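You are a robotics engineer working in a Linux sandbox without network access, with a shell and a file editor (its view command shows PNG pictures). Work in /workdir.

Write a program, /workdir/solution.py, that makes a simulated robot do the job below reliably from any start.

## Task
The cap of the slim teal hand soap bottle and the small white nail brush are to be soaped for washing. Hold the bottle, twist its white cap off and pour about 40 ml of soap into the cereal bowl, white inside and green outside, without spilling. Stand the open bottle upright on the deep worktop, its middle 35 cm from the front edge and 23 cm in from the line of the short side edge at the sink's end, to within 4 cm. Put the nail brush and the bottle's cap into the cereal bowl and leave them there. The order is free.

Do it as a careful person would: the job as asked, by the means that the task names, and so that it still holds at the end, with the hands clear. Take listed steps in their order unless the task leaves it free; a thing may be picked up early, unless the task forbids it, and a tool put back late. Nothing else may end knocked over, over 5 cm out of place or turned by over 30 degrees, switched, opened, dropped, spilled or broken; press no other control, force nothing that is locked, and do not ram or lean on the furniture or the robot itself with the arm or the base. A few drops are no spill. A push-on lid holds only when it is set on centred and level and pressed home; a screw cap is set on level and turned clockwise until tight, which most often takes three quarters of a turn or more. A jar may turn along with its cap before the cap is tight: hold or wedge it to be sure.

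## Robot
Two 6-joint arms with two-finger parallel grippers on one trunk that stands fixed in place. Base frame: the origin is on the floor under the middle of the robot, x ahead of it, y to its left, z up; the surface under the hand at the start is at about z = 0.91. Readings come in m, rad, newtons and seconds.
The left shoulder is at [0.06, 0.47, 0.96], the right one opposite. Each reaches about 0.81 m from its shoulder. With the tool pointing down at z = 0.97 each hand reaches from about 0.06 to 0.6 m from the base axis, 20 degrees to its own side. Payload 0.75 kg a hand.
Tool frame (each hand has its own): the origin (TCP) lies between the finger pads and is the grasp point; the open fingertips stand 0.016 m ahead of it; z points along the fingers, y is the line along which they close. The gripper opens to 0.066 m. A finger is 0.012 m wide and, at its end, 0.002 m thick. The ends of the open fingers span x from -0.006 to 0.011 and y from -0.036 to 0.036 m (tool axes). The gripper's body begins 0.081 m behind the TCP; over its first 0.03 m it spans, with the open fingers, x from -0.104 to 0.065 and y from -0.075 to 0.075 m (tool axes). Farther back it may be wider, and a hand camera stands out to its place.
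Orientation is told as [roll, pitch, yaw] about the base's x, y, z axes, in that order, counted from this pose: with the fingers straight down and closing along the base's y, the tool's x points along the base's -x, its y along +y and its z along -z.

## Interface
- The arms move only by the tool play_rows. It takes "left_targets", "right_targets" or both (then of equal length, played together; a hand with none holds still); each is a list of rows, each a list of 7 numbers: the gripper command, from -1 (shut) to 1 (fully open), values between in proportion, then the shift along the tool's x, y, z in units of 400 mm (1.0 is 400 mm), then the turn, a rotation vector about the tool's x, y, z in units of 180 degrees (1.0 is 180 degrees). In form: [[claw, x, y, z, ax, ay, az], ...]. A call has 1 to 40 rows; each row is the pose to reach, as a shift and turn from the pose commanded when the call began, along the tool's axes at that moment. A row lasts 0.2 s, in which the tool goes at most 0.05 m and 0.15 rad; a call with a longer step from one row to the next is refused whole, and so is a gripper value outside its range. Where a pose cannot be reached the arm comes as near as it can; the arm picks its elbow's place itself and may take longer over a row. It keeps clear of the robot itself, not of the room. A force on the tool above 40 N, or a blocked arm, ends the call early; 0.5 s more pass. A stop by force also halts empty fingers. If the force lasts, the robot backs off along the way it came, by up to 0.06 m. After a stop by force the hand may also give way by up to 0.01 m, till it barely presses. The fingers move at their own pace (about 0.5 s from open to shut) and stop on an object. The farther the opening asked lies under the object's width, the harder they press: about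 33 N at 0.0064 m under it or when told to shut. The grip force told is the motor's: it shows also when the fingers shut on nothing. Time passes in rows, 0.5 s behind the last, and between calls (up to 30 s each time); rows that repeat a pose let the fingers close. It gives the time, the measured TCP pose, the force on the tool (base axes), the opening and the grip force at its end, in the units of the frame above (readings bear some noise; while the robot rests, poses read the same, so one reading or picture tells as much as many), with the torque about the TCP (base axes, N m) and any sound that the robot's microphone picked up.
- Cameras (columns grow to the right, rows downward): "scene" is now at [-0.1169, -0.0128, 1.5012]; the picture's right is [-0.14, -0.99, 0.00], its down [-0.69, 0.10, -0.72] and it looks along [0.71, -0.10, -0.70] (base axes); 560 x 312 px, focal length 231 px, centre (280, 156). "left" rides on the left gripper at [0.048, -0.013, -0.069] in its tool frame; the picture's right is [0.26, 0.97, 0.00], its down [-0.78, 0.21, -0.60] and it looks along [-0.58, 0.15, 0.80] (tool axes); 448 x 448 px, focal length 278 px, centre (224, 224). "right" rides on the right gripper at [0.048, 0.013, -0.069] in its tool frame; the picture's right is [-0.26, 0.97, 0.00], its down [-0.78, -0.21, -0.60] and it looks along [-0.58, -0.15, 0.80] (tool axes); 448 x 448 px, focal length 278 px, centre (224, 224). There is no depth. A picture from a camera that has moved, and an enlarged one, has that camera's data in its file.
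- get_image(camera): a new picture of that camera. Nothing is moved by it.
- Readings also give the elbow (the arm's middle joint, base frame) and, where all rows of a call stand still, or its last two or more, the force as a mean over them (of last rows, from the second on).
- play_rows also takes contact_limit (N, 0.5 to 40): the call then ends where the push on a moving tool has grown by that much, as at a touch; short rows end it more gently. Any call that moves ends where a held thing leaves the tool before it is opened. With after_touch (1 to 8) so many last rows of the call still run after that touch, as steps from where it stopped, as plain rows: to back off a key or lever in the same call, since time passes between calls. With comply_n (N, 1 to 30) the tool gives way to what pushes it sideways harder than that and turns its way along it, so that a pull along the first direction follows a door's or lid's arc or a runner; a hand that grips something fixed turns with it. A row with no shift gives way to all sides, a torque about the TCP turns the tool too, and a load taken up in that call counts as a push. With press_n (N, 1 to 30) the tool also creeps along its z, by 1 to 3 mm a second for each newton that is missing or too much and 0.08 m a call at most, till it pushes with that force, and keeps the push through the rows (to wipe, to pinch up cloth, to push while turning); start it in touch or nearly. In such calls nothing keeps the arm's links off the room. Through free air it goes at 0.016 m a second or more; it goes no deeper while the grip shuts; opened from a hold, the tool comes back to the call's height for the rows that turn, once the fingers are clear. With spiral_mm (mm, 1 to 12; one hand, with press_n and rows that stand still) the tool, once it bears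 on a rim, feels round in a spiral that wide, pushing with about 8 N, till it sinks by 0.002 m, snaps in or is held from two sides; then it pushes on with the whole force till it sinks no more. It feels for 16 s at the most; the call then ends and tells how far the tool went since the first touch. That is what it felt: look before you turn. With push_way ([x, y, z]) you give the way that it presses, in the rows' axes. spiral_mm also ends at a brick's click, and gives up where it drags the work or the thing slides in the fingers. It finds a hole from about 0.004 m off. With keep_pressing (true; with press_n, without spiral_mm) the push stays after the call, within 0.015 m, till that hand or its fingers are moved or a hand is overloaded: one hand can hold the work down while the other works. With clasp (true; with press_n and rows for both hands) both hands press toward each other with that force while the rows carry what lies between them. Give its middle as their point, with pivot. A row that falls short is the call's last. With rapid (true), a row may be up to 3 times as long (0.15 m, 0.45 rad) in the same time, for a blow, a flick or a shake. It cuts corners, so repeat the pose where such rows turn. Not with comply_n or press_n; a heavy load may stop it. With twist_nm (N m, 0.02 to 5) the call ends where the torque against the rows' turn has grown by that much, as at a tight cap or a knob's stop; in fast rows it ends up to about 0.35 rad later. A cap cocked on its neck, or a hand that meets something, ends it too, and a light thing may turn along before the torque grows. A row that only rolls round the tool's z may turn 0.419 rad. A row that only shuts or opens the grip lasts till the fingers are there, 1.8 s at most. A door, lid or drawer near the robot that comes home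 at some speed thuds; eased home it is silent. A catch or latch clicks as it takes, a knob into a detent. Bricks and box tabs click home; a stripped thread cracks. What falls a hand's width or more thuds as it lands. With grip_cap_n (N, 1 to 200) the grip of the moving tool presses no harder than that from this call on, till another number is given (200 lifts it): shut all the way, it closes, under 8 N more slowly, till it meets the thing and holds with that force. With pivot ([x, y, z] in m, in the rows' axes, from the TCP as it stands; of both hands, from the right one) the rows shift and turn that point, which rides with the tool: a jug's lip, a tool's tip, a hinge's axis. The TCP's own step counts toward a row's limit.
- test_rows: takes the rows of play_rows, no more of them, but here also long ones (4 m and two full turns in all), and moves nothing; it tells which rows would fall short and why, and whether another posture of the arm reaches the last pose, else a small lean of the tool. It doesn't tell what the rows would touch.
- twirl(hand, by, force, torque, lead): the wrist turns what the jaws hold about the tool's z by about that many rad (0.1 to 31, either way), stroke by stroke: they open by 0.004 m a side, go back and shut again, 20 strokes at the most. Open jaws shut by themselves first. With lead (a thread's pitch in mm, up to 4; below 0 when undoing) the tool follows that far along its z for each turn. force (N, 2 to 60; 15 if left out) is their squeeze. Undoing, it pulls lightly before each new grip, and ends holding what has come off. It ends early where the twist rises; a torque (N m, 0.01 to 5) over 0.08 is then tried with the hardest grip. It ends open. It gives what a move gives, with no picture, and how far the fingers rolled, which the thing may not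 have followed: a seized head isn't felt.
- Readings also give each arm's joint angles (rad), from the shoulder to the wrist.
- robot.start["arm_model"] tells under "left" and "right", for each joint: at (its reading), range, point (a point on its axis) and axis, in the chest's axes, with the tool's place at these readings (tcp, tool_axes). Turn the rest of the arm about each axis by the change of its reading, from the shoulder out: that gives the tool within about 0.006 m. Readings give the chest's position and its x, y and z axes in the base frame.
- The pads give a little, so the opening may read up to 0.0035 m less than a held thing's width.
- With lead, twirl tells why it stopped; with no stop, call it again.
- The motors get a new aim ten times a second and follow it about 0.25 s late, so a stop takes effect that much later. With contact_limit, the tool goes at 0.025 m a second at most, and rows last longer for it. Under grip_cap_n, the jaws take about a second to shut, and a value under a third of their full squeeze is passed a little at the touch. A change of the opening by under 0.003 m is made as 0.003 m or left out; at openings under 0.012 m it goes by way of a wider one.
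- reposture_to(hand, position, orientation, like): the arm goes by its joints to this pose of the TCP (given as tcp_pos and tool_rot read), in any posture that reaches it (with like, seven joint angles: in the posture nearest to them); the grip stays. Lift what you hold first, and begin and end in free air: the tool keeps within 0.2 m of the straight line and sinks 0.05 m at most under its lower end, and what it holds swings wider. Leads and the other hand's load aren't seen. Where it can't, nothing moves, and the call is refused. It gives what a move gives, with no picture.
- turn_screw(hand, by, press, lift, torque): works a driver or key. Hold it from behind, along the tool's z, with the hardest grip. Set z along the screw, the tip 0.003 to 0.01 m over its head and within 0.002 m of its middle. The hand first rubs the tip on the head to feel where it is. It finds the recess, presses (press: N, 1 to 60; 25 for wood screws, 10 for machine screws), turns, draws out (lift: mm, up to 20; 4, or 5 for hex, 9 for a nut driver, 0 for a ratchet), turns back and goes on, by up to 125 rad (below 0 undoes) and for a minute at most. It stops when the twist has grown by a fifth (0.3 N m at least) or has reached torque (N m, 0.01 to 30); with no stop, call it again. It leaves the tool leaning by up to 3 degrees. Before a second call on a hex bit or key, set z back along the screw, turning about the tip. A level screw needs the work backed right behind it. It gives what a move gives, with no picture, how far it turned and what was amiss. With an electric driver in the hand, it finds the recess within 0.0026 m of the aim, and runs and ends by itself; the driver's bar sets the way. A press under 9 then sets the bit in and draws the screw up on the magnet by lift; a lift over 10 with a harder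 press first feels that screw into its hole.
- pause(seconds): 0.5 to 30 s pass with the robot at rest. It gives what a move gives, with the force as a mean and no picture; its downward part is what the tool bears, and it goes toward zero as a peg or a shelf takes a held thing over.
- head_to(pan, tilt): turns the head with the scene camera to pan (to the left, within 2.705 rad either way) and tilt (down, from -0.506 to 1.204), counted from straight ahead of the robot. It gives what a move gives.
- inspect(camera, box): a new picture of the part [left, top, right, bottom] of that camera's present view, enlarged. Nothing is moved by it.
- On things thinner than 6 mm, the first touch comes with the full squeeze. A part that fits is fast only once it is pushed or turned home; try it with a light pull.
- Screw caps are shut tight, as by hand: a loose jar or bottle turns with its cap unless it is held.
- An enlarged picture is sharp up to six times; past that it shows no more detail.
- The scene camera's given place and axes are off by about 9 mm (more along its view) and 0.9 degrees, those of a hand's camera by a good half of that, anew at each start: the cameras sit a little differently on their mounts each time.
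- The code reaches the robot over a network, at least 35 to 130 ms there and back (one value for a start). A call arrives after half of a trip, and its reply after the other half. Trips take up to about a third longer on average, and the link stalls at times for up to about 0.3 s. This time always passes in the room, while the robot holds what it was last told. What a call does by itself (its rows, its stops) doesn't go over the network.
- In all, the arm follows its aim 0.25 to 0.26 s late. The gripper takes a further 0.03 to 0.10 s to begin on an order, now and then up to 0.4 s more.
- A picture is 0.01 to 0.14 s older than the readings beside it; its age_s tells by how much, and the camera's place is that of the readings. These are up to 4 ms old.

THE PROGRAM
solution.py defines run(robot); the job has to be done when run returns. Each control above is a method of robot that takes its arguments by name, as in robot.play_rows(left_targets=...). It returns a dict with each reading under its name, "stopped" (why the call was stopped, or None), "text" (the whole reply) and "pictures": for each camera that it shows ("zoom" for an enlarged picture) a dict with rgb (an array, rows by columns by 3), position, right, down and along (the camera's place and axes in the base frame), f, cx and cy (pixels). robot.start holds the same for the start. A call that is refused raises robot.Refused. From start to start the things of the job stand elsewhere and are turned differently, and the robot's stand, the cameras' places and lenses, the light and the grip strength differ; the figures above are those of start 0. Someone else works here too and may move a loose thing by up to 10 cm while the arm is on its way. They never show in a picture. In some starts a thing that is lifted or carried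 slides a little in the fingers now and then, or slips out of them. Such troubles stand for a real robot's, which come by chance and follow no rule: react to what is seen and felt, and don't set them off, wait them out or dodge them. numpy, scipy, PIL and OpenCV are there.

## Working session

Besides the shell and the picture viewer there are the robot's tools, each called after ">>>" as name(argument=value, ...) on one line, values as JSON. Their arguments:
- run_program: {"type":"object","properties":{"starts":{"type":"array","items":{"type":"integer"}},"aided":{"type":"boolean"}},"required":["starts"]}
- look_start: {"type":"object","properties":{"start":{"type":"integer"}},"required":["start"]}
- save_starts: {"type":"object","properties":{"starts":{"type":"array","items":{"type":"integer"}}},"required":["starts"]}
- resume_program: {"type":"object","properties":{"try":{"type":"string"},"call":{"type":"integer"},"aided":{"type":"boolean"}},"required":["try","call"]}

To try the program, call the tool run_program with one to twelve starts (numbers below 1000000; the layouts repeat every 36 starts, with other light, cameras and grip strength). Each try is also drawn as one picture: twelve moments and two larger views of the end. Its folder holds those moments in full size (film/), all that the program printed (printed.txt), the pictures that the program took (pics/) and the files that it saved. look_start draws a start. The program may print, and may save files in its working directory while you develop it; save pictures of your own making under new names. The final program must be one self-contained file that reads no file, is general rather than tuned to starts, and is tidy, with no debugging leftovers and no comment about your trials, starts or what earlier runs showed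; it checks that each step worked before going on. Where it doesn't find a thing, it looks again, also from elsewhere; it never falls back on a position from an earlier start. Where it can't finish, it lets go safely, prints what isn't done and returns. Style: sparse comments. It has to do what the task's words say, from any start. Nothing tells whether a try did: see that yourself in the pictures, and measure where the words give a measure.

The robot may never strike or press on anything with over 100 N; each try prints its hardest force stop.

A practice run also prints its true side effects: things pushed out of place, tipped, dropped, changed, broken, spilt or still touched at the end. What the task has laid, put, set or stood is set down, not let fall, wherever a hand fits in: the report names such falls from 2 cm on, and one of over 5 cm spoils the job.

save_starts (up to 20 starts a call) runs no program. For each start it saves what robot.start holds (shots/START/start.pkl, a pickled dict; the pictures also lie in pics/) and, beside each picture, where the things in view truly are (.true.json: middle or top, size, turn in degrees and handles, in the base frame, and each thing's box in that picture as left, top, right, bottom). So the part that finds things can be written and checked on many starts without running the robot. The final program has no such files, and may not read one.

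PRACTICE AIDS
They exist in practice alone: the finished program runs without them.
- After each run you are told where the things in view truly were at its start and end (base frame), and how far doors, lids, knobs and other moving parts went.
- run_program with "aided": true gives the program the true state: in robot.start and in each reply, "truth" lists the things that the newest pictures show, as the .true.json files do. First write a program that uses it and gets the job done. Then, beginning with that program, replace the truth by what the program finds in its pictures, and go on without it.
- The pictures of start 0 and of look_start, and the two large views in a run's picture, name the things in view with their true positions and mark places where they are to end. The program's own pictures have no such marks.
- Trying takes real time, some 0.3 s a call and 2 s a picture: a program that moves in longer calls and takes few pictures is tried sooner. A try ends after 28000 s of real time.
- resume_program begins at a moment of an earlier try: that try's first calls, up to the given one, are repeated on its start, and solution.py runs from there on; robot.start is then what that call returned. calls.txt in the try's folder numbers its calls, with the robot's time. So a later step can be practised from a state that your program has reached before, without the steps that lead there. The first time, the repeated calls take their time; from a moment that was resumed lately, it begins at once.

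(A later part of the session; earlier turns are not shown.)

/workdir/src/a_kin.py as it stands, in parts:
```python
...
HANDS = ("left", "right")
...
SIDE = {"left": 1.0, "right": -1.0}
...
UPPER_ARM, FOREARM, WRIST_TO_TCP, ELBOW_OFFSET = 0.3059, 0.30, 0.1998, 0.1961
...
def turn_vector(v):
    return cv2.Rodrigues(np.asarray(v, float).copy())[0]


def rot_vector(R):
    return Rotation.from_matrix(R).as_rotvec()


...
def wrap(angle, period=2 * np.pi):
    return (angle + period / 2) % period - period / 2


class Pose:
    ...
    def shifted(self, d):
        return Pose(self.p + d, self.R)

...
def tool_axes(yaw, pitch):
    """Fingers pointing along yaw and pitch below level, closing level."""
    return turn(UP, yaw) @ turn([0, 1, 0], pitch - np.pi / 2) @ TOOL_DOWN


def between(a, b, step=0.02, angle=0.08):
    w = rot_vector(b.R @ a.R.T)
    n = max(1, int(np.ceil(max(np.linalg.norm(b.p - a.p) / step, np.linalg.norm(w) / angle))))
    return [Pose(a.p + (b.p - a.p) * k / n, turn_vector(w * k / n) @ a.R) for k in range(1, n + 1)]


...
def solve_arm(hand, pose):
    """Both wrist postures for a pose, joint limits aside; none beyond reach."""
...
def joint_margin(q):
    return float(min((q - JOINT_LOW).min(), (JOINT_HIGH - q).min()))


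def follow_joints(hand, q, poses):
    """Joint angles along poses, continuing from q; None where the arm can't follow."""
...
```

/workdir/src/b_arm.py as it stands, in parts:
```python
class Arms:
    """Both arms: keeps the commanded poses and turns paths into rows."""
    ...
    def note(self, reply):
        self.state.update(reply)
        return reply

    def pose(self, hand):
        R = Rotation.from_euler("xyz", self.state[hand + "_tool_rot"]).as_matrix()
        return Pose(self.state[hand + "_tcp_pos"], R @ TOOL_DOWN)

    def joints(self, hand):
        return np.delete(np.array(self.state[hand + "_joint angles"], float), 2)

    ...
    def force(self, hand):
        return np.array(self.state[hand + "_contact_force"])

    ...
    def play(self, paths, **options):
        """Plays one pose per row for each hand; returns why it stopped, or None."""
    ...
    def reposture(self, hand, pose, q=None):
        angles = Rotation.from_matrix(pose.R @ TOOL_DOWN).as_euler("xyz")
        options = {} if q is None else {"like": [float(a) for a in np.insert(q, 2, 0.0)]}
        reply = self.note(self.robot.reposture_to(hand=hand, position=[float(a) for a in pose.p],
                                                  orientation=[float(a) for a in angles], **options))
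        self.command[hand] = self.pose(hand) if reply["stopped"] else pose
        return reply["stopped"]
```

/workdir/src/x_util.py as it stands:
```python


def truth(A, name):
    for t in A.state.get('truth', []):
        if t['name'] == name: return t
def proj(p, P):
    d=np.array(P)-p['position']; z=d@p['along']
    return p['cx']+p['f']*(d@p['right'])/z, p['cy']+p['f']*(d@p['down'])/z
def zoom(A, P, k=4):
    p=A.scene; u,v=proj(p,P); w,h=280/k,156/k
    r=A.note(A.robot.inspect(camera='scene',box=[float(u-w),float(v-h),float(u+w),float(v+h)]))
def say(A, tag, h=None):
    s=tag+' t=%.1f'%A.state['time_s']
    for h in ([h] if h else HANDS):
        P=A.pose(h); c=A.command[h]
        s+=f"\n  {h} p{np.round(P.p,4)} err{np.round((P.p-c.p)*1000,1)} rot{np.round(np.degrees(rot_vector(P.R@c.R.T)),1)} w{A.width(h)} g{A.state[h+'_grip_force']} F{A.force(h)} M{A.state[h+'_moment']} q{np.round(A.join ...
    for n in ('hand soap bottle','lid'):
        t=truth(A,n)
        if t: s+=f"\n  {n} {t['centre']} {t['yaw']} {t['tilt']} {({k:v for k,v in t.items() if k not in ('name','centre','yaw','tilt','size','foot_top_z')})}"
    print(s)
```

View /workdir/v/a.png

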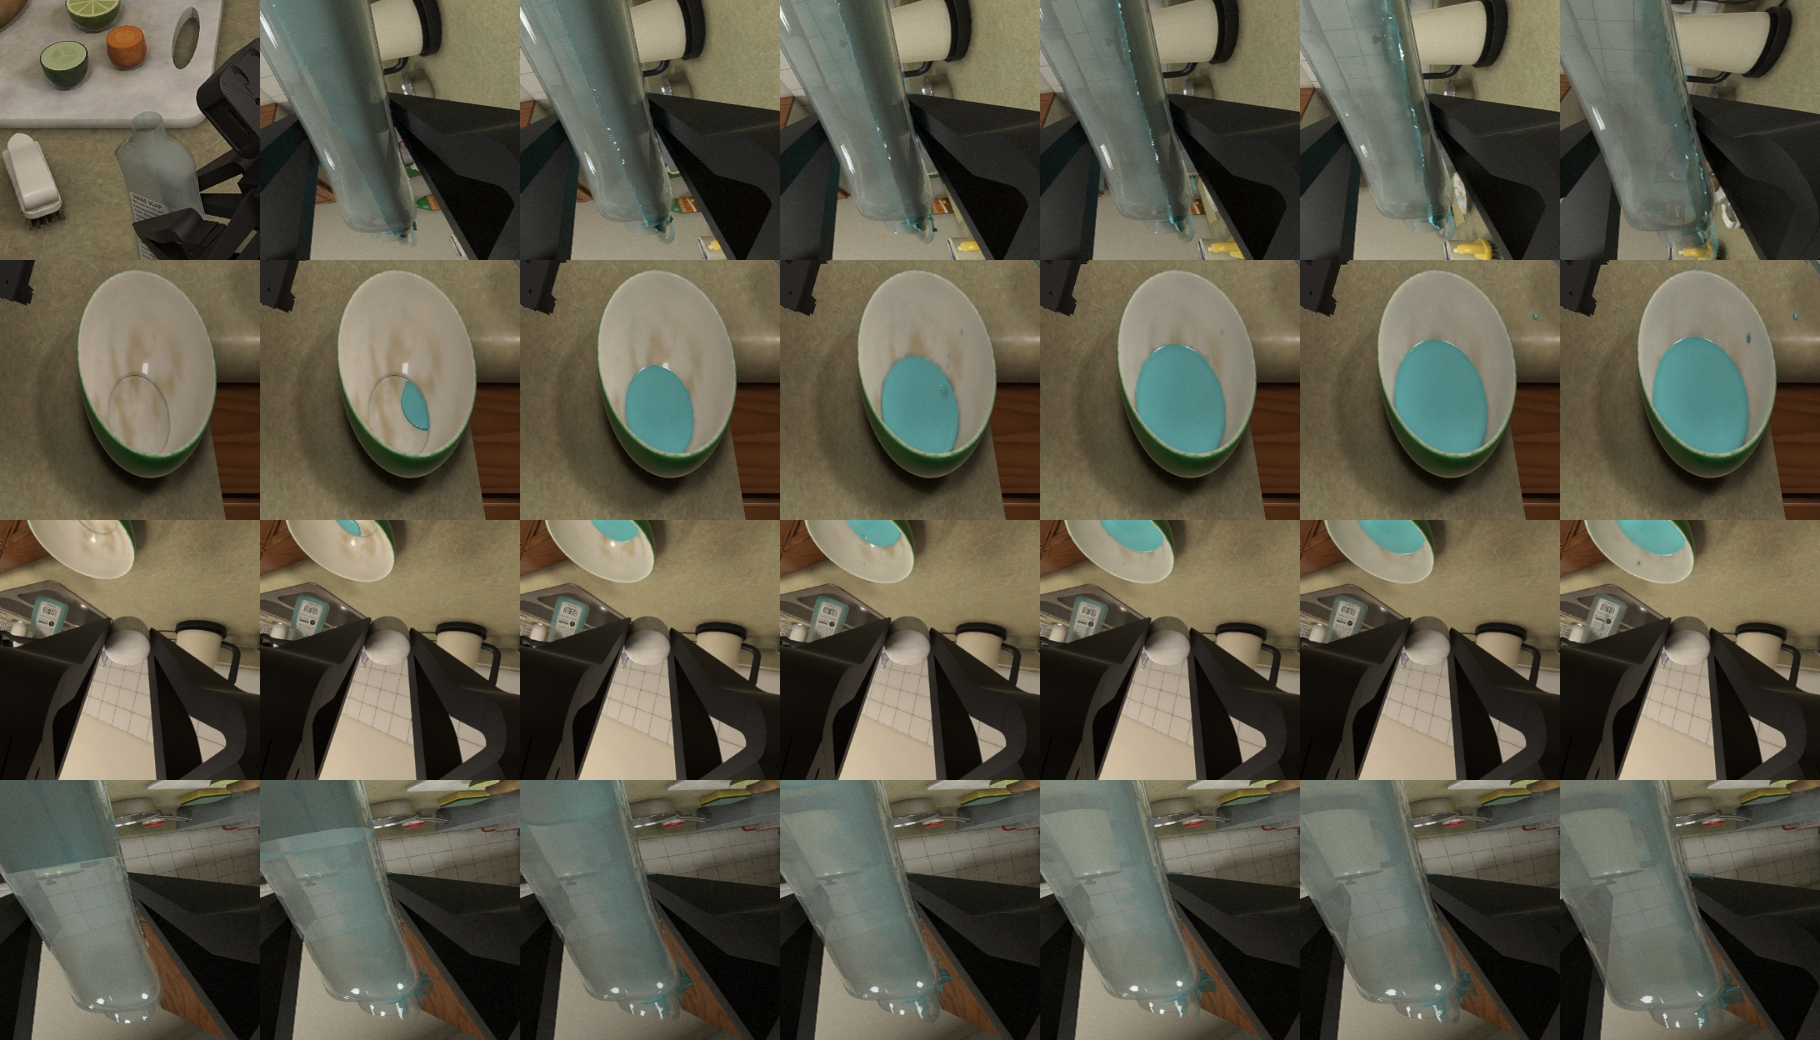

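View /workdir/v/b.png

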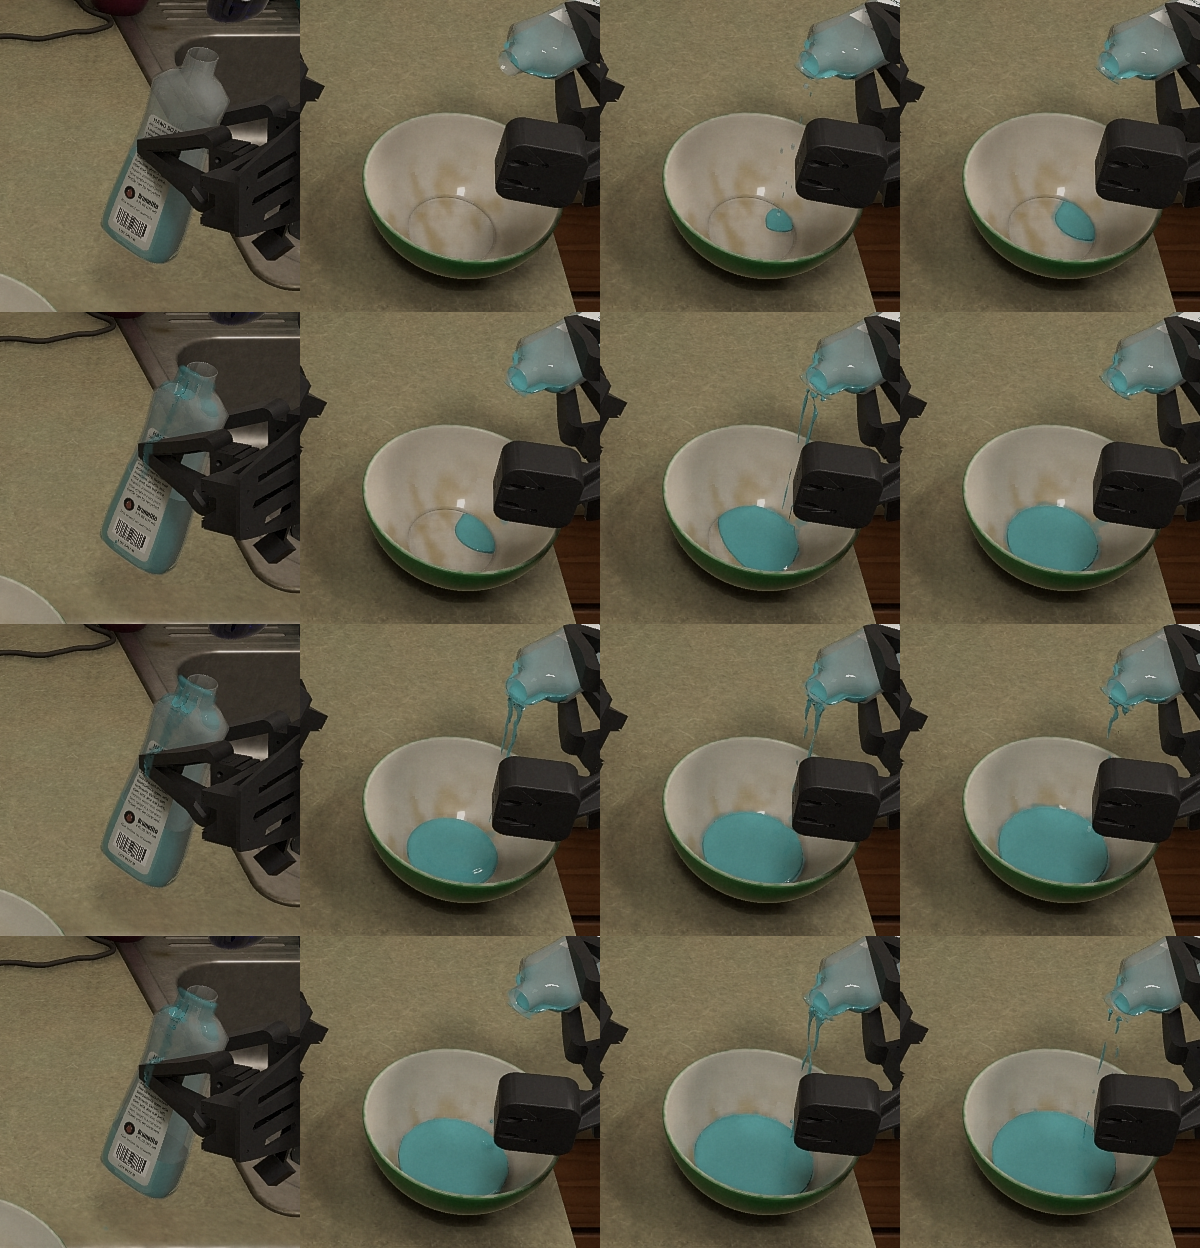

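```bash
cd /workdir; cat > dev.py <<'E'
import cv2,json,glob,pickle,numpy as np
def load(f):
    j=json.load(open(f[:-4]+'.json')); p={k:(np.array(v,float) if isinstance(v,list) else v) for k,v in j.items()}
    p['rgb']=cv2.imread(f)[:,:,::-1].copy(); return p
def proj(p,P):
    d=np.asarray(P,float)-p['position']; z=d@p['along']
    return np.stack([p['cx']+p['f']*(d@p['right'])/z, p['cy']+p['f']*(d@p['down'])/z],-1)
def ray(p,uv):
    uv=np.asarray(uv,float); return p['along']+((uv[...,:1]-p['cx'])*p['right']+(uv[...,1:]-p['cy'])*p['down'])/p['f']
def onz(p,uv,z):
    d=ray(p,uv); return p['position']+d*((z-p['position'][2])/d[...,2:])
def circ(c,r,n=200):
    a=np.linspace(0,2*np.pi,n); return np.array(c)+r*np.stack([np.cos(a),np.sin(a),0*a],1)
def draw(im,uv,k,col):
    cv2.polylines(im,[np.round((uv*k-0.5)*8).astype(np.int32)],False,col,1,cv2.LINE_AA,3)
E
cat > t2.py <<'E'
from dev import *
from scipy.optimize import least_squares
fs=sorted(glob.glob('runs/009_start0/pics/*.png'))
fs=[f for f in fs if '000_' not in f and 'scene' not in f]
Z=[fs[1+9*k] for k in range(7)]
p=load(Z[0])
rgb=cv2.GaussianBlur(p['rgb'].astype(np.float32),(0,0),0.7)
g=(rgb[...,1]-rgb[...,0])/(rgb.sum(2)+20)
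# rim line: greenest point along rays
c=np.array([0.348,-0.146,0.978]); from scipy.ndimage import map_coordinates as mc
pts=[]
for a in np.linspace(0,2*np.pi,120,endpoint=False):
    rr=np.linspace(0.055,0.095,160); P=c+rr[:,None]*[np.cos(a),np.sin(a),0]; uv=proj(p,P)
    v=mc(g,[uv[:,1]-.5,uv[:,0]-.5],order=1)
    i=np.argmax(v>0.012)
    if v.max()>0.012: pts.append(P[i])
pts=np.array(pts)
r=least_squares(lambda x:np.hypot(*(pts[:,:2]-x[:2]).T)-x[2],[.348,-.146,.074],loss='soft_l1',f_scale=0.0003); print(r.x,len(pts),np.median(np.abs(r.fun)))
C=r.x
ims=[]
for f in Z:
    p=load(f); rgb=cv2.GaussianBlur(p['rgb'].astype(np.float32),(0,0),0.7)
    t=(np.minimum(rgb[...,1],rgb[...,2])-rgb[...,0])/(rgb.sum(2)+20)
    m=(t>0.06).astype(np.uint8)
    im=cv2.resize(p['rgb'][40:290,170:420,::-1],None,fx=2,fy=2,interpolation=cv2.INTER_CUBIC)
    o=np.array([170,40])
    draw(im,proj(p,circ([C[0],C[1],.978],C[2]))-o,2,(0,0,255))
    if m.sum()>3000:
        cn=max(cv2.findContours(m,cv2.RETR_EXTERNAL,cv2.CHAIN_APPROX_NONE)[0],key=len)[:,0]+0.5
        q=onz(p,cn,0.978); ok=np.hypot(*(q[:,:2]-C[:2]).T)<0.068
        cn=cn[ok]
        s=least_squares(lambda x:np.hypot(*(onz(p,cn,x[0])[:,:2]-C[:2]).T)-x[1],[.93,.04],loss='soft_l1',f_scale=0.0005); print(f,np.round(s.x,4),np.median(np.abs(s.fun)))
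        draw(im,proj(p,circ([C[0],C[1],s.x[0]],s.x[1]))-o,2,(0,0,255))
    elif m.sum()<100:
        gr=cv2.GaussianBlur(rgb.sum(2),(0,0),2.5)-rgb.sum(2)
        best=max(((mc(gr,(proj(p,circ([C[0],C[1],z],r))-.5).T[::-1],order=1).clip(-10,10).mean(),z,r) for z in np.arange(.912,.93,.0003) for r in np.arange(.025,.04,.0003)))
        print('floor',best); draw(im,proj(p,circ([C[0],C[1],best[1]],best[2]))-o,2,(0,0,255))
    ims.append(im)
cv2.imwrite('v/a.png',np.vstack([np.hstack([ims[0],ims[2],ims[3]]),np.hstack(ims[4:7])]))
E
python3 t2.py
```

```text
[ 0.34953569 -0.15901335  0.07249443] 80 0.00021467771045802914
floor (np.float32(6.8550572), np.float64(0.9206999999999991), np.float64(0.03430000000000005))
runs/009_start0/pics/179_zoom.png [0.9251 0.0379] 0.0006935846078587465
runs/009_start0/pics/199_zoom.png [0.9287 0.0425] 0.0005679773426257029
runs/009_start0/pics/218_zoom.png [0.9335 0.049 ] 0.0006363034230672214
runs/009_start0/pics/237_zoom.png [0.9358 0.0511] 0.0006167314925777656
runs/009_start0/pics/256_zoom.png [0.9372 0.0522] 0.0005922698258770884
```

View /workdir/v/a.png

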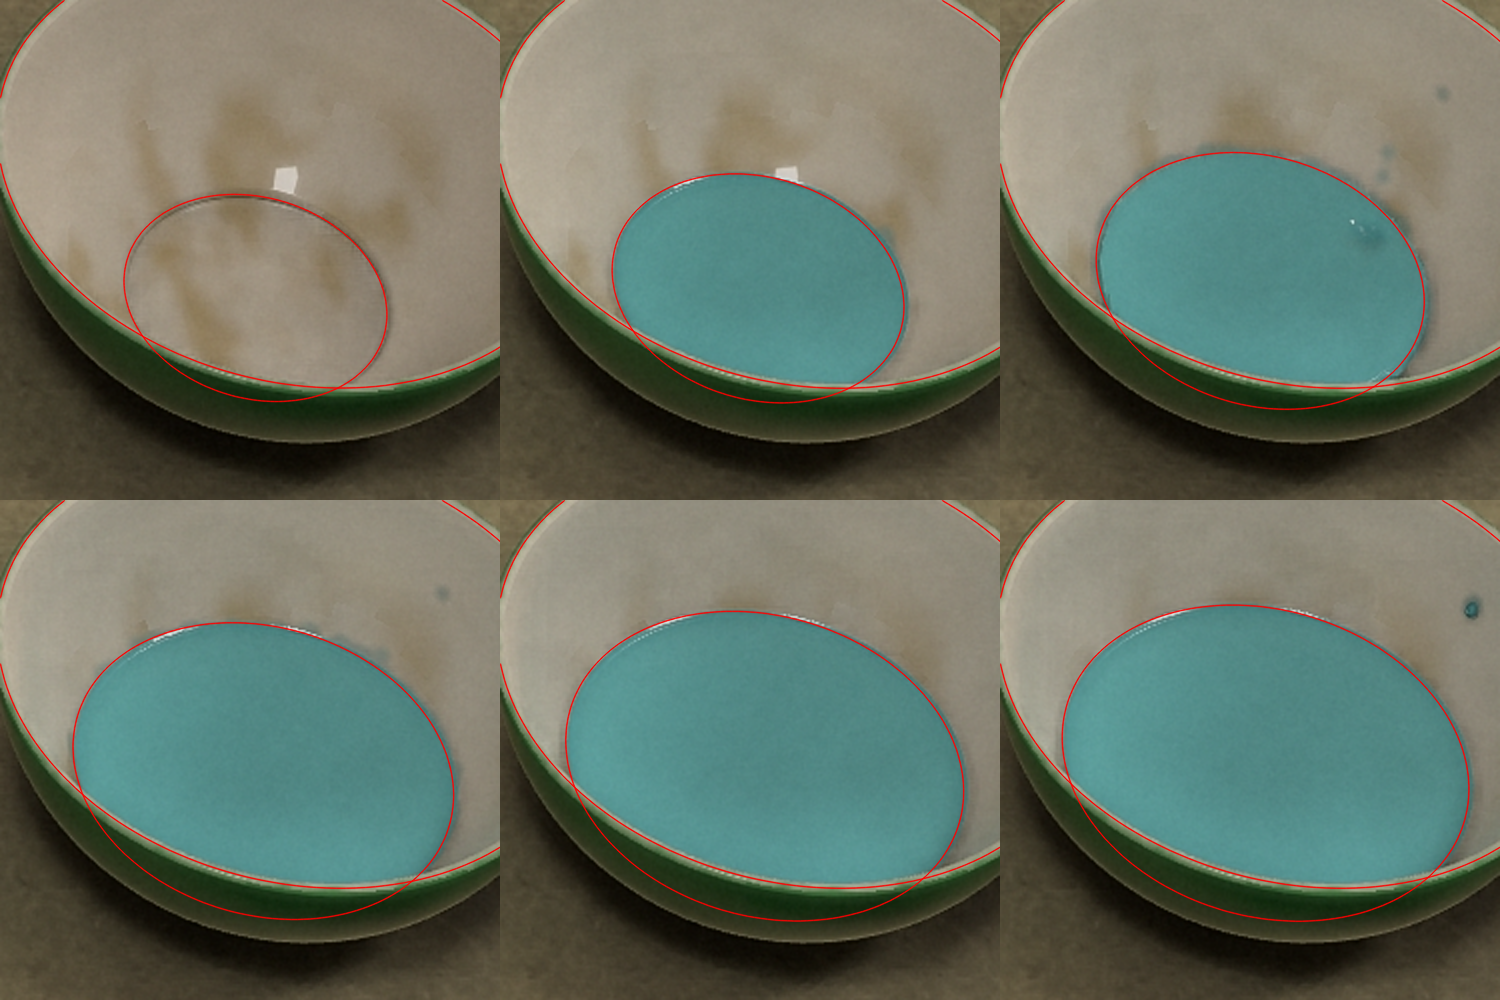

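```bash
cd /workdir; cat > t3.py <<'E'
from dev import *
from scipy.optimize import least_squares
np.set_printoptions(suppress=True,linewidth=150)
for cam in ('left','right','scene'):
  out=[]
  for i in range(36):
    p=load(f'shots/{i}/pics/000_{cam}.png'); T=json.load(open(f'shots/{i}/pics/000_{cam}.true.json'))['things']
    H,W=p['rgb'].shape[:2]
    T=[t for t in T if 'box' in t and 'size' in t and t['name'] in('lid','nail brush','carrot top','cucumber end','potato','squeezed lime half') and min(t['box'][:2])>1 and t['box'][2]<W-1 and t['box'][3]<H-1]
    if len(T)<2: continue
    P=np.array([t['centre'] for t in T]); B=np.array([t['box'] for t in T],float); uv=(B[:,:2]+B[:,2:])/2
    out.append((i,len(T),np.round(np.degrees(np.median(uv-proj(p,P),0)/p['f']),1)))
  print(cam,' '.join(f'{i}:{d[0]},{d[1]}' for i,n,d in out))
E
python3 t3.py
cat > e4.py <<'E'
import pickle
def run(robot):
    A=Arms(robot); rng=np.random.default_rng(1); log=[]
    for h in HANDS: A.reposture(h,Pose([0.33,0.3*SIDE[h],1.15],tool_axes(-0.5*SIDE[h],1.0)))
    def rec(tag):
        log.append((tag,A.state['time_s'],{h:(A.command[h].p,A.command[h].R,A.joints(h),A.force(h),A.state[h+'_moment']) for h in HANDS}))
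    rec('s')
    for k in range(36):
        paths={}
        for h in HANDS:
            while True:
                c=A.command[h]
                if k%3==0:
                    P=Pose([rng.uniform(.28,.58),SIDE[h]*rng.uniform(.12,.4),rng.uniform(1.12,1.22)],tool_axes(-SIDE[h]*rng.uniform(0,1),rng.uniform(0.2,1.5)))
                else: P=c.shifted(rng.normal(0,0.02,3))
                if P.p[2]<1.1 or SIDE[h]*P.p[1]<0.11 or P.p[0]>.6: continue
                path=between(c,P,0.03 if k%3==0 else 0.01,0.12); q=follow_joints(h,A.joints(h),path)
                if q is not None and min(joint_margin(x) for x in q)>0.12 and np.abs(q[:,4]).min()>0.2 and q[:,2].min()>0.5: break
            paths[h]=path
        s=A.play(paths); rec('m')
        if s: print(s)
        if k%3==2:
            A.note(robot.pause(seconds=1)); rec('p'); A.note(robot.pause(seconds=6)); rec('p')
    pickle.dump(log,open('log.pkl','wb'))
E
cat src/a_kin.py src/b_arm.py src/x_util.py e4.py > solution.py
```

```text
left 0:1.3,0.3 1:0.4,0.5 2:0.7,1.9 3:-2.4,0.6 8:-1.2,1.9 9:-3.4,-1.6 10:5.6,-0.3 12:-2.1,-2.4 14:0.3,-0.1 18:2.4,-0.0 19:4.1,1.5 20:0.2,1.4 21:5.2,-0.6 23:1.9,-0.8 25:1.0,1.5 26:0.5,0.6 27:1.5,1.5 28:-3.3,-1.8 29:-0.6,1.9 34:3.0,-0.6 35:-3.6,-0.9
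right 13:-4.4,3.2 15:-0.3,0.7 32:1.4,-1.3
scene 0:1.6,0.1 1:-0.4,-1.0 2:-0.2,-0.1 3:-0.3,0.2 4:0.8,0.1 5:0.3,-0.5 6:-0.5,0.5 7:-0.8,-0.8 8:-0.5,-1.2 9:-0.6,0.0 10:0.4,-0.5 11:-0.4,0.2 12:1.9,-1.3 13:0.2,0.3 14:0.1,0.9 15:-1.0,-0.3 16:0.0,0.9 17:0.7,-1.2 18:-0.6,0.8 19:-1.2,1.1 20:0.2,0.0 21:0.1,-0.6 22:0.2,1.6 23:0.6,-0.2 24:0.4,-0.6 25:1.2,-0.0 26:-0.8,-0.9 27:-1.9,0.1 28:0.2,-1.2 29:-0.7,0.2 30:0.7,1.5 31:1.5,-0.4 32:-1.2,0.8 33:-0.5,0.6 34:-1.0,1.0 35:0.6,-0.9
```

>>> run_program(starts=[7,24], aided=true)

```text
start 7: the program ran to its end; ended at 159 s after 62 calls; force stops 0; side effects: none; picture: runs/010_start7/film.png
truly, at the start (base frame, m): hand soap bottle middle [0.603, -0.003, 0.991], turned 128.0 degrees; cereal bowl middle [0.407, -0.131, 0.944], turned 61.0 degrees; deep worktop top [0.69, 0.37, 0.91], turned -90.0 degrees; nail brush middle [0.401, 0.132, 0.929], turned -46.0 degrees; lid middle [0.603, -0.003, 1.068], turned 128.0 degrees; mug middle [0.42, 0.532, 0.957], turned -90.0 degrees; scrubbing brush middle [0.42, 0.393, 0.952], turned -90.0 degrees; mug middle [0.42, 0.682, 0.957], turned -90.0 degrees; side plate middle [0.663, 0.54, 0.92], turned -90.0 degrees; potato middle [0.635, 0.285, 0.939], turned -70.0 degrees
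truly, at the end (base frame, m): hand soap bottle middle [0.603, -0.003, 0.991], turned 128.0 degrees; cereal bowl middle [0.407, -0.131, 0.944], turned 61.0 degrees; deep worktop top [0.69, 0.37, 0.91], turned -90.0 degrees; nail brush middle [0.401, 0.132, 0.929], turned -46.0 degrees; lid middle [0.603, -0.003, 1.068], turned 128.0 degrees; cucumber end middle [0.625, 0.185, 0.933], turned -90.0 degrees; scrubbing brush middle [0.42, 0.393, 0.952], turned -90.0 degrees; potato middle [0.635, 0.285, 0.939], turned -70.0 degrees; carrot top middle [0.65, 0.14, 0.933], turned -90.0 degrees; plastic board middle [0.68, 0.21, 0.915], turned -90.0 degrees; squeezed lime half middle [0.7, 0.175, 0.932], turned -90.0 degrees; potato middle [0.71, 0.265, 0.939], turned -20.0 degrees; spoon middle [0.655, 0.397, 0.919], turned -10.0 degrees; mug middle [0.42, 0.532, 0.957], turned -90.0 degrees; side plate middle [0.663, 0.54, 0.92], turned -90.0 degrees; sponge middle [0.832, 0.31, 0.926]
truly, parts that move: cutlery drawer slides from 0 (shut) to 420 (open) mm: 0 at the start, 0 to 0 on the way, 0 at the end; kettle lid turns from 0 (shut) to 82 (open) degrees: -0 at the start, -0 to -0 on the way, -0 at the end

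start 24: the program ran to its end; ended at 159 s after 62 calls; force stops 0; side effects: none; picture: runs/010_start24/film.png
truly, at the start (base frame, m): hand soap bottle middle [0.594, -0.179, 0.991], turned 58.0 degrees; cereal bowl middle [0.418, -0.243, 0.944], turned -76.0 degrees; deep worktop top [0.69, 0.27, 0.91], turned -90.0 degrees; nail brush middle [0.356, -0.039, 0.929], turned -171.0 degrees; lid middle [0.594, -0.179, 1.068], turned 58.0 degrees; mug middle [0.42, 0.432, 0.957], turned -90.0 degrees; mug middle [0.42, 0.582, 0.957], turned -90.0 degrees; scrubbing brush middle [0.42, 0.293, 0.952], turned -90.0 degrees; tumbler middle [0.42, 0.75, 0.956], turned -90.0 degrees; side plate middle [0.663, 0.44, 0.92], turned -90.0 degrees
truly, at the end (base frame, m): hand soap bottle middle [0.594, -0.179, 0.991], turned 58.0 degrees; cereal bowl middle [0.418, -0.243, 0.944], turned -76.0 degrees; deep worktop top [0.69, 0.27, 0.91], turned -90.0 degrees; nail brush middle [0.356, -0.039, 0.929], turned -171.0 degrees; lid middle [0.594, -0.179, 1.068], turned 58.0 degrees; scrubbing brush middle [0.42, 0.293, 0.952], turned -90.0 degrees; potato middle [0.635, 0.185, 0.939], turned -70.0 degrees; mug middle [0.42, 0.432, 0.957], turned -90.0 degrees; cucumber end middle [0.625, 0.085, 0.933], turned -90.0 degrees; spoon middle [0.655, 0.297, 0.919], turned -10.0 degrees; potato middle [0.71, 0.165, 0.939], turned -20.0 degrees; plastic board middle [0.68, 0.11, 0.915], turned -90.0 degrees; carrot top middle [0.65, 0.04, 0.933], turned -90.0 degrees; squeezed lime half middle [0.7, 0.075, 0.932], turned -90.0 degrees; side plate middle [0.663, 0.44, 0.92], turned -90.0 degrees; mug middle [0.42, 0.582, 0.957], turned -90.0 degrees
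truly, parts that move: wide utensil drawer slides from 0 (shut) to 420 (open) mm: 0 at the start, 0 to 0 on the way, 0 at the end; kettle lid turns from 0 (shut) to 82 (open) degrees: -0 at the start, -0 to -0 on the way, -0 at the end
```

```bash
cd /workdir; cat > t4.py <<'E'
import pickle
exec(open('src/a_kin.py').read())
np.set_printoptions(suppress=True,linewidth=170,precision=2)
for run in ('010_start7','010_start24'):
  log=pickle.load(open(f'runs/{run}/log.pkl','rb'))
  for h in HANDS:
    Q=[];C=[];T=[]
    for tag,t,d in log:
        p,R,q,F,M=d[h]; c=min([q+wrap(s-q) for s in solve_arm(h,Pose(p,R))],key=lambda s:np.abs(s-q).sum())
        Q.append(q);C.append(c);T.append(tag)
    Q=np.array(Q);C=np.array(C);E=(Q-C)*1000;dC=np.diff(C,axis=0,prepend=C[:1])*1000; dQ=np.diff(Q,axis=0,prepend=Q[:1])*1000
    if run=='010_start7' and h=='right':
        for k in range(1,27): print(T[k],'%.1f'%log[k][1],np.round(dC[k]).astype(int),np.round(E[k]).astype(int),Q[k,1:3])
    print(run,h)
    for j in range(6):
        m=(np.array(T)=='m')&(np.abs(dQ[:,j])>12)
        a=Q[:,1]+ELBOW_OFFSET; b=Q[:,1]+Q[:,2]
        X=np.stack([np.ones(len(Q)),np.sign(dQ[:,j])]+([np.sin(a)] if j==1 else []),1)
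        w=np.linalg.lstsq(X[m],E[m,j],rcond=None)[0]
        print('  j',j,w,'res %.1f'%np.std(E[m,j]-X[m]@w),m.sum())
E
python3 t4.py
```

```text
010_start7 left
  j 0 [ 0.06 -3.34] res 3.0 28
  j 1 [ 12.99 -15.46  13.6 ] res 3.8 26
  j 2 [ 9.42 -7.61] res 4.4 32
  j 3 [-3.18 -5.04] res 5.0 30
  j 4 [ 0.61 -5.  ] res 4.8 30
  j 5 [ 1.15 -4.2 ] res 4.2 34
m 5.0 [ -501  -117   449  1334  -750 -1459] [  2   1  -7 -29   6  15] [-0.58  2.27]
m 6.0 [-52 -19 -29 -58  64  60] [ 0 20 12 -2  2 -2] [-0.58  2.26]
m 6.9 [  2 -17  29  17  -6 -20] [-4 23 -2 -9  9  5] [-0.6   2.27]
p 8.5 [0 0 0 0 0 0] [-4 23  0 -9  9  5] [-0.6   2.27]
p 15.1 [0 0 0 0 0 0] [-4 21  2 -9  8  5] [-0.6   2.28]
m 17.1 [  946   277  -437 -2049   108  2199] [ -8  -4  17  12  -6 -10] [-0.35  1.85]
m 18.6 [-13  58 -16 -30 -37  38] [-2 -1 15  6  3 -4] [-0.29  1.84]
m 20.0 [ 51 -81  75 -43  43  50] [-6 30  1  9 -6 -5] [-0.34  1.9 ]
p 21.6 [0 0 0 0 0 0] [-6 28  3  9 -6 -5] [-0.34  1.9 ]
p 28.1 [0 0 0 0 0 0] [-6 27  5  7 -4 -5] [-0.34  1.9 ]
m 30.5 [ -159   617 -1154   881  1282  -959] [ 3  0 19 -3 -7  8] [0.25 0.76]
m 32.0 [ -45 -108  242   11 -133  -42] [ 6 41 -1 -4  6 11] [0.18 0.98]
m 33.4 [-93 -40  36  22   6 -86] [ 5 39 -4 -3  0  5] [0.14 1.02]
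p 34.9 [0 0 0 0 0 0] [ 3 37 -2 -3  1  5] [0.14 1.02]
p 41.5 [0 0 0 0 0 0] [ 3 33 -1 -3  3  3] [0.13 1.02]
m 43.6 [-683   -9   34  343 -160 -625] [  7  -2  19 -11   3   8] [0.09 1.07]
m 45.0 [ 56 -62  30 -20  12  59] [-4 38 -4  2  0 -5] [0.07 1.08]
m 46.2 [ 47  55 -90 -17  19  52] [-2  1 16  2  0 -3] [0.09 1.01]
p 47.7 [0 0 0 0 0 0] [-1  2 11  2  1 -3] [0.09 1.  ]
p 54.3 [0 0 0 0 0 0] [-1  4  7  0  3 -3] [0.09 1.  ]
m 56.6 [ 262 -150  244 -332   62  618] [-5 36 -1  2 -1 -3] [-0.03  1.24]
m 58.0 [ -60  -35  146   14 -111  -58] [ 2 36 -3 -3  9  4] [-0.06  1.38]
m 59.3 [-14  24 -87   4  63 -12] [-2 10  9 -2  2  3] [-0.07  1.31]
p 60.9 [0 0 0 0 0 0] [-2 12  8 -2  4  3] [-0.06  1.31]
p 67.5 [0 0 0 0 0 0] [-2 12  4 -2  4  3] [-0.06  1.3 ]
m 69.2 [ -98 -189  307   82 -658  -55] [-2 34 -8  3 16 -4] [-0.23  1.6 ]
010_start7 right
  j 0 [ 0.04 -2.84] res 2.8 33
  j 1 [  9.77 -14.03  23.2 ] res 10.7 28
  j 2 [ 7.88 -8.21] res 4.5 33
  j 3 [-1.18 -4.7 ] res 7.0 27
  j 4 [ 1.71 -5.12] res 3.8 33
  j 5 [ 0.35 -4.46] res 4.4 35
010_start24 left
  j 0 [-0.22 -1.82] res 3.0 31
  j 1 [ 12.74 -17.69  22.08] res 3.9 27
  j 2 [ 9.71 -8.65] res 4.7 31
  j 3 [-2.33 -4.9 ] res 6.3 31
  j 4 [ 0.1  -3.73] res 5.5 28
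  j 5 [-0.69 -4.1 ] res 5.5 33
010_start24 right
  j 0 [ 0.81 -4.38] res 3.1 33
  j 1 [  8.74 -13.16  17.4 ] res 10.2 27
  j 2 [ 7.84 -8.18] res 5.2 35
  j 3 [-2.39 -4.14] res 7.0 27
  j 4 [ 2.98 -5.26] res 4.9 33
  j 5 [ 0.83 -3.88] res 4.4 34
```

```bash
cd /workdir; cat > src/c_cam.py <<'E'


class View:
    """A picture and the pose of its camera (axes: right, down, along)."""

    def __init__(self, picture):
        self.rgb = np.asarray(picture["rgb"], np.float32)
        self.f = float(picture["f"])
        self.centre = np.array([picture["cx"], picture["cy"]], float) - 0.5
        U, _, Vt = np.linalg.svd(np.array([picture["right"], picture["down"], picture["along"]], float).T)
        self.pose = Pose(picture["position"], U @ Vt)
        self.size = np.array(self.rgb.shape[1::-1])

    def project(self, points):
        c = (np.asarray(points, float) - self.pose.p) @ self.pose.R
        return self.centre + self.f * c[..., :2] / np.maximum(c[..., 2:], 1e-3)

    def rays(self, pixels):
        d = (np.asarray(pixels, float) - self.centre) / self.f
        return np.concatenate([d, np.ones_like(d[..., :1])], -1) @ self.pose.R.T

    def on_level(self, pixels, z):
        d = self.rays(pixels)
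        return self.pose.p + d * (z - self.pose.p[2]) / np.minimum(d[..., 2:], -1e-3)

    def shows(self, points, margin=0):
        uv = self.project(points)
        return np.all((uv >= margin) & (uv <= self.size - 1 - margin), -1)

    def pixels_per_metre(self, point):
        return self.f / max((point - self.pose.p) @ self.pose.R[:, 2], 0.02)

    def read(self, image, points):
        return sample(image, self.project(points))


def sample(image, uv):
    uv = np.asarray(uv, np.float32)
    flat = uv.reshape(-1, 2)
    n = len(flat)
    grid = np.resize(flat, ((n + 1023) // 1024, 1024, 2))
    out = cv2.remap(image, grid, None, cv2.INTER_LINEAR, borderMode=cv2.BORDER_REPLICATE)
    return out.reshape(-1, *image.shape[2:])[:n].reshape(uv.shape[:-1] + image.shape[2:])


def blur(image, sigma):
    return cv2.GaussianBlur(np.asarray(image, np.float32), (0, 0), sigma)


def room_rotation(views, reach):
    """The turn, in base axes, that makes the straight lines in the views plumb, level and square."""
    normals, middles, lengths = [], [], []
    for view in views:
        grey = np.log(blur(view.rgb.mean(2), 0.6) + 12)
        grey = np.clip(128 + 220 * (grey - blur(grey, 12)), 0, 255).astype(np.uint8)
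        found = cv2.createLineSegmentDetector().detect(cv2.resize(grey, None, fx=2, fy=2,
                                                                  interpolation=cv2.INTER_CUBIC))[0]
        if found is None:
            continue
        ends = (found.reshape(-1, 2, 2) - 0.5) / 2
        length = np.linalg.norm(ends[:, 0] - ends[:, 1], axis=1)
        rays = view.rays(ends[length > 12])
        normals.append(np.cross(rays[:, 0], rays[:, 1]))
        middles.append(rays.sum(1))
        lengths.append(length[length > 12])
    if not normals:
        return None
    n, m, length = np.vstack(normals), np.vstack(middles), np.concatenate(lengths)
    n /= np.linalg.norm(n, axis=1)[:, None]
    m /= np.linalg.norm(m, axis=1)[:, None]
    noise = 0.0015 + 0.25 / length ** 1.1

    def misfit(w):
        R = turn_vector(w)
        slant = (n @ R.T) / np.sqrt(1.02 - (m @ R.T) ** 2)
        return np.abs(slant).min(1)

    def cost(w, slack):
        return -np.sum(np.sqrt(length) / (1 + (misfit(w) / (noise + slack)) ** 2))

    steps = np.linspace(-reach, reach, 7)
    starts = sorted(([a, b, c] for a in steps for b in steps for c in steps), key=lambda w: cost(w, reach / 6))
    fits = []
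    for w in starts[:4]:
        for slack in (reach / 10, 0.0):
            w = simplex_search(lambda x: cost(x, slack), w, [reach / 10] * 3)
        fits.append(w)
    w = min(fits, key=lambda x: cost(x, 0.0))
    if np.sum(misfit(w) < noise) < 15 or np.abs(w).max() > 1.3 * reach:
        return None
    return turn_vector(w)


def simplex_search(cost, start, steps, calls=400):
    start, steps = np.asarray(start, float), np.asarray(steps, float)
    corners = np.vstack([np.zeros(len(start)), np.eye(len(start))])
    fit = minimize(lambda x: cost(start + x * steps), corners[0], method="Nelder-Mead",
                   options={"initial_simplex": corners, "xatol": 0.02, "fatol": 1e9, "maxfev": calls})
    return start + fit.x * steps
E
cat > t5.py <<'E'
from dev import load,json,glob
import time
exec(open('src/a_kin.py').read());exec(open('src/c_cam.py').read())
np.set_printoptions(suppress=True,linewidth=170,precision=2)
for i in range(0,36,2):
    v=View(load(f'shots/{i}/pics/000_scene.png')); T=json.load(open(f'shots/{i}/pics/000_scene.true.json'))['things']
    t0=time.time(); R=room_rotation([v],0.04); dt=time.time()-t0
    T=[t for t in T if 'box' in t and 'size' in t and t['name'] in('lid','nail brush','carrot top','cucumber end','potato','squeezed lime half','cereal bowl') and min(t['box'][:2])>1]
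    P=np.array([t['centre'] for t in T]); B=np.array([t['box'] for t in T],float); uv=(B[:,:2]+B[:,2:])/2-.5
    e0=np.median([v.on_level(u,p[2])-p for u,p in zip(uv,P)],0)*1000
    v.pose=Pose(v.pose.p,R@v.pose.R)
    e1=np.median([v.on_level(u,p[2])-p for u,p in zip(uv,P)],0)*1000
    print(i,np.degrees(rot_vector(R)),e0[:2].round(),e1[:2].round(),'%.2f'%dt)
for f in sorted(glob.glob('runs/00[45]*/pics/*right.png')+glob.glob('runs/008*/pics/1[34]*right.png')+glob.glob('runs/00[59]*/pics/*left.png')):
    v=View(load(f)); R=room_rotation([v],0.12)
    print(f[5:],None if R is None else (np.degrees(rot_vector(R)),np.degrees(v.pose.R.T@rot_vector(R))))
E
python3 t5.py
```

```text
0 [ 0.64 -0.02  0.68] [ -4. -23.] [-4. -8.] 0.13
2 [ 0.46 -0.37 -0.73] [2. 2.] [17.  1.] 0.12
4 [ 0.34 -0.22  0.59] [ -3. -10.] [ 1. -2.] 0.11
6 [ 0.42 -0.27 -0.35] [-4.  5.] [4. 7.] 0.10
8 [-0.48  0.8  -0.24] [31. 11.] [ 9. -2.] 0.12
10 [-0.08 -0.18  0.17] [12. -3.] [16. -2.] 0.13
12 [1.1  0.9  0.76] [ 32. -26.] [10. -8.] 0.10
14 [ 0.61 -0.45 -0.25] [-18.  -2.] [-5.  3.] 0.12
16 [ 0.16 -0.48 -0.18] [-20.  -5.] [-10.  -4.] 0.13
18 [-0.75 -0.49  0.19] [-14.   6.] [-6.  2.] 0.14
20 [ 0.34 -0.02 -0.4 ] [-0. -4.] [ 3. -4.] 0.13
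22 [-0.16 -0.81 -0.5 ] [-28.   3.] [-10.  -4.] 0.12
24 [ 0.83  0.41 -0.27] [12. -9.] [-3. -3.] 0.12
26 [-0.52  0.4  -0.22] [26. 16.] [11.  7.] 0.14
28 [ 0.25  1.34 -0.19] [35.  1.] [ 1. -3.] 0.15
30 [ 0.42 -1.9  -0.14] [-31. -10.] [19. -7.] 0.13
32 [ 0.14  0.07 -0.65] [-18.  15.] [-19.  10.] 0.10
34 [ 0.12 -0.89 -0.55] [-23.   8.] [-2.  5.] 0.11
004_start0/pics/000_right.png (array([ 0.35,  0.51, -0.07]), array([0.58, 0.13, 0.18]))
004_start0/pics/010_right.png (array([-0.09,  0.7 ,  0.28]), array([0.62, 0.03, 0.43]))
005_start0/pics/000_left.png (array([-2.07,  0.98,  2.55]), array([ 1.48,  0.09, -3.1 ]))
005_start0/pics/000_right.png (array([ 0.35,  0.51, -0.07]), array([0.58, 0.13, 0.18]))
005_start0/pics/009_right.png (array([0.08, 0.87, 0.48]), array([0.85, 0.17, 0.49]))
005_start0/pics/016_right.png (array([0.11, 0.66, 0.42]), array([0.64, 0.16, 0.43]))
005_start0/pics/022_right.png (array([0.18, 0.52, 0.42]), array([0.48, 0.2 , 0.45]))
005_start0/pics/026_right.png (array([0.09, 0.05, 0.32]), array([0.08, 0.26, 0.18]))
005_start0/pics/037_left.png (array([-0.58,  2.68,  2.11]), array([-2.04, -0.26, -2.78]))
005_start0/pics/042_left.png (array([-0.46,  4.32,  2.44]), array([-2.87, -1.19, -3.89]))
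005_start0/pics/048_left.png (array([-0.68,  3.19,  2.67]), array([-2.41, -0.19, -3.45]))
005_start0/pics/050_right.png (array([-0.2 ,  0.36,  0.72]), array([0.53, 0.55, 0.33]))
008_start0/pics/132_right.png (array([0.06, 0.54, 0.45]), array([0.53, 0.23, 0.4 ]))
008_start0/pics/136_right.png (array([-0.05,  0.91,  0.18]), array([0.74, 0.23, 0.5 ]))
008_start0/pics/139_right.png (array([-0.09,  0.92,  0.08]), array([0.65, 0.37, 0.54]))
008_start0/pics/142_right.png (array([-0.01,  0.51, -0.01]), array([0.34, 0.2 , 0.33]))
008_start0/pics/145_right.png (array([-0.04,  0.99, -0.13]), array([0.68, 0.39, 0.62]))
008_start0/pics/149_right.png (array([-0.06,  0.7 ,  0.3 ]), array([0.15, 0.54, 0.52]))
009_start0/pics/140_left.png (array([-0.8 ,  3.65,  3.28]), array([ 1.91,  3.34, -3.15]))
009_start0/pics/161_left.png (array([-0.8 ,  3.63,  3.34]), array([ 1.91,  3.37, -3.17]))
009_start0/pics/180_left.png (array([-0.78,  3.63,  3.41]), array([ 1.92,  3.43, -3.16]))
009_start0/pics/200_left.png (array([-0.78,  3.63,  3.34]), array([ 1.93,  3.36, -3.15]))
009_start0/pics/219_left.png (array([-0.82,  3.68,  3.29]), array([ 1.95,  3.31, -3.21]))
009_start0/pics/238_left.png (array([-0.75,  3.69,  3.38]), array([ 1.98,  3.4 , -3.17]))
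009_start0/pics/257_left.png (array([-0.79,  3.67,  3.33]), array([ 1.96,  3.35, -3.18]))
```

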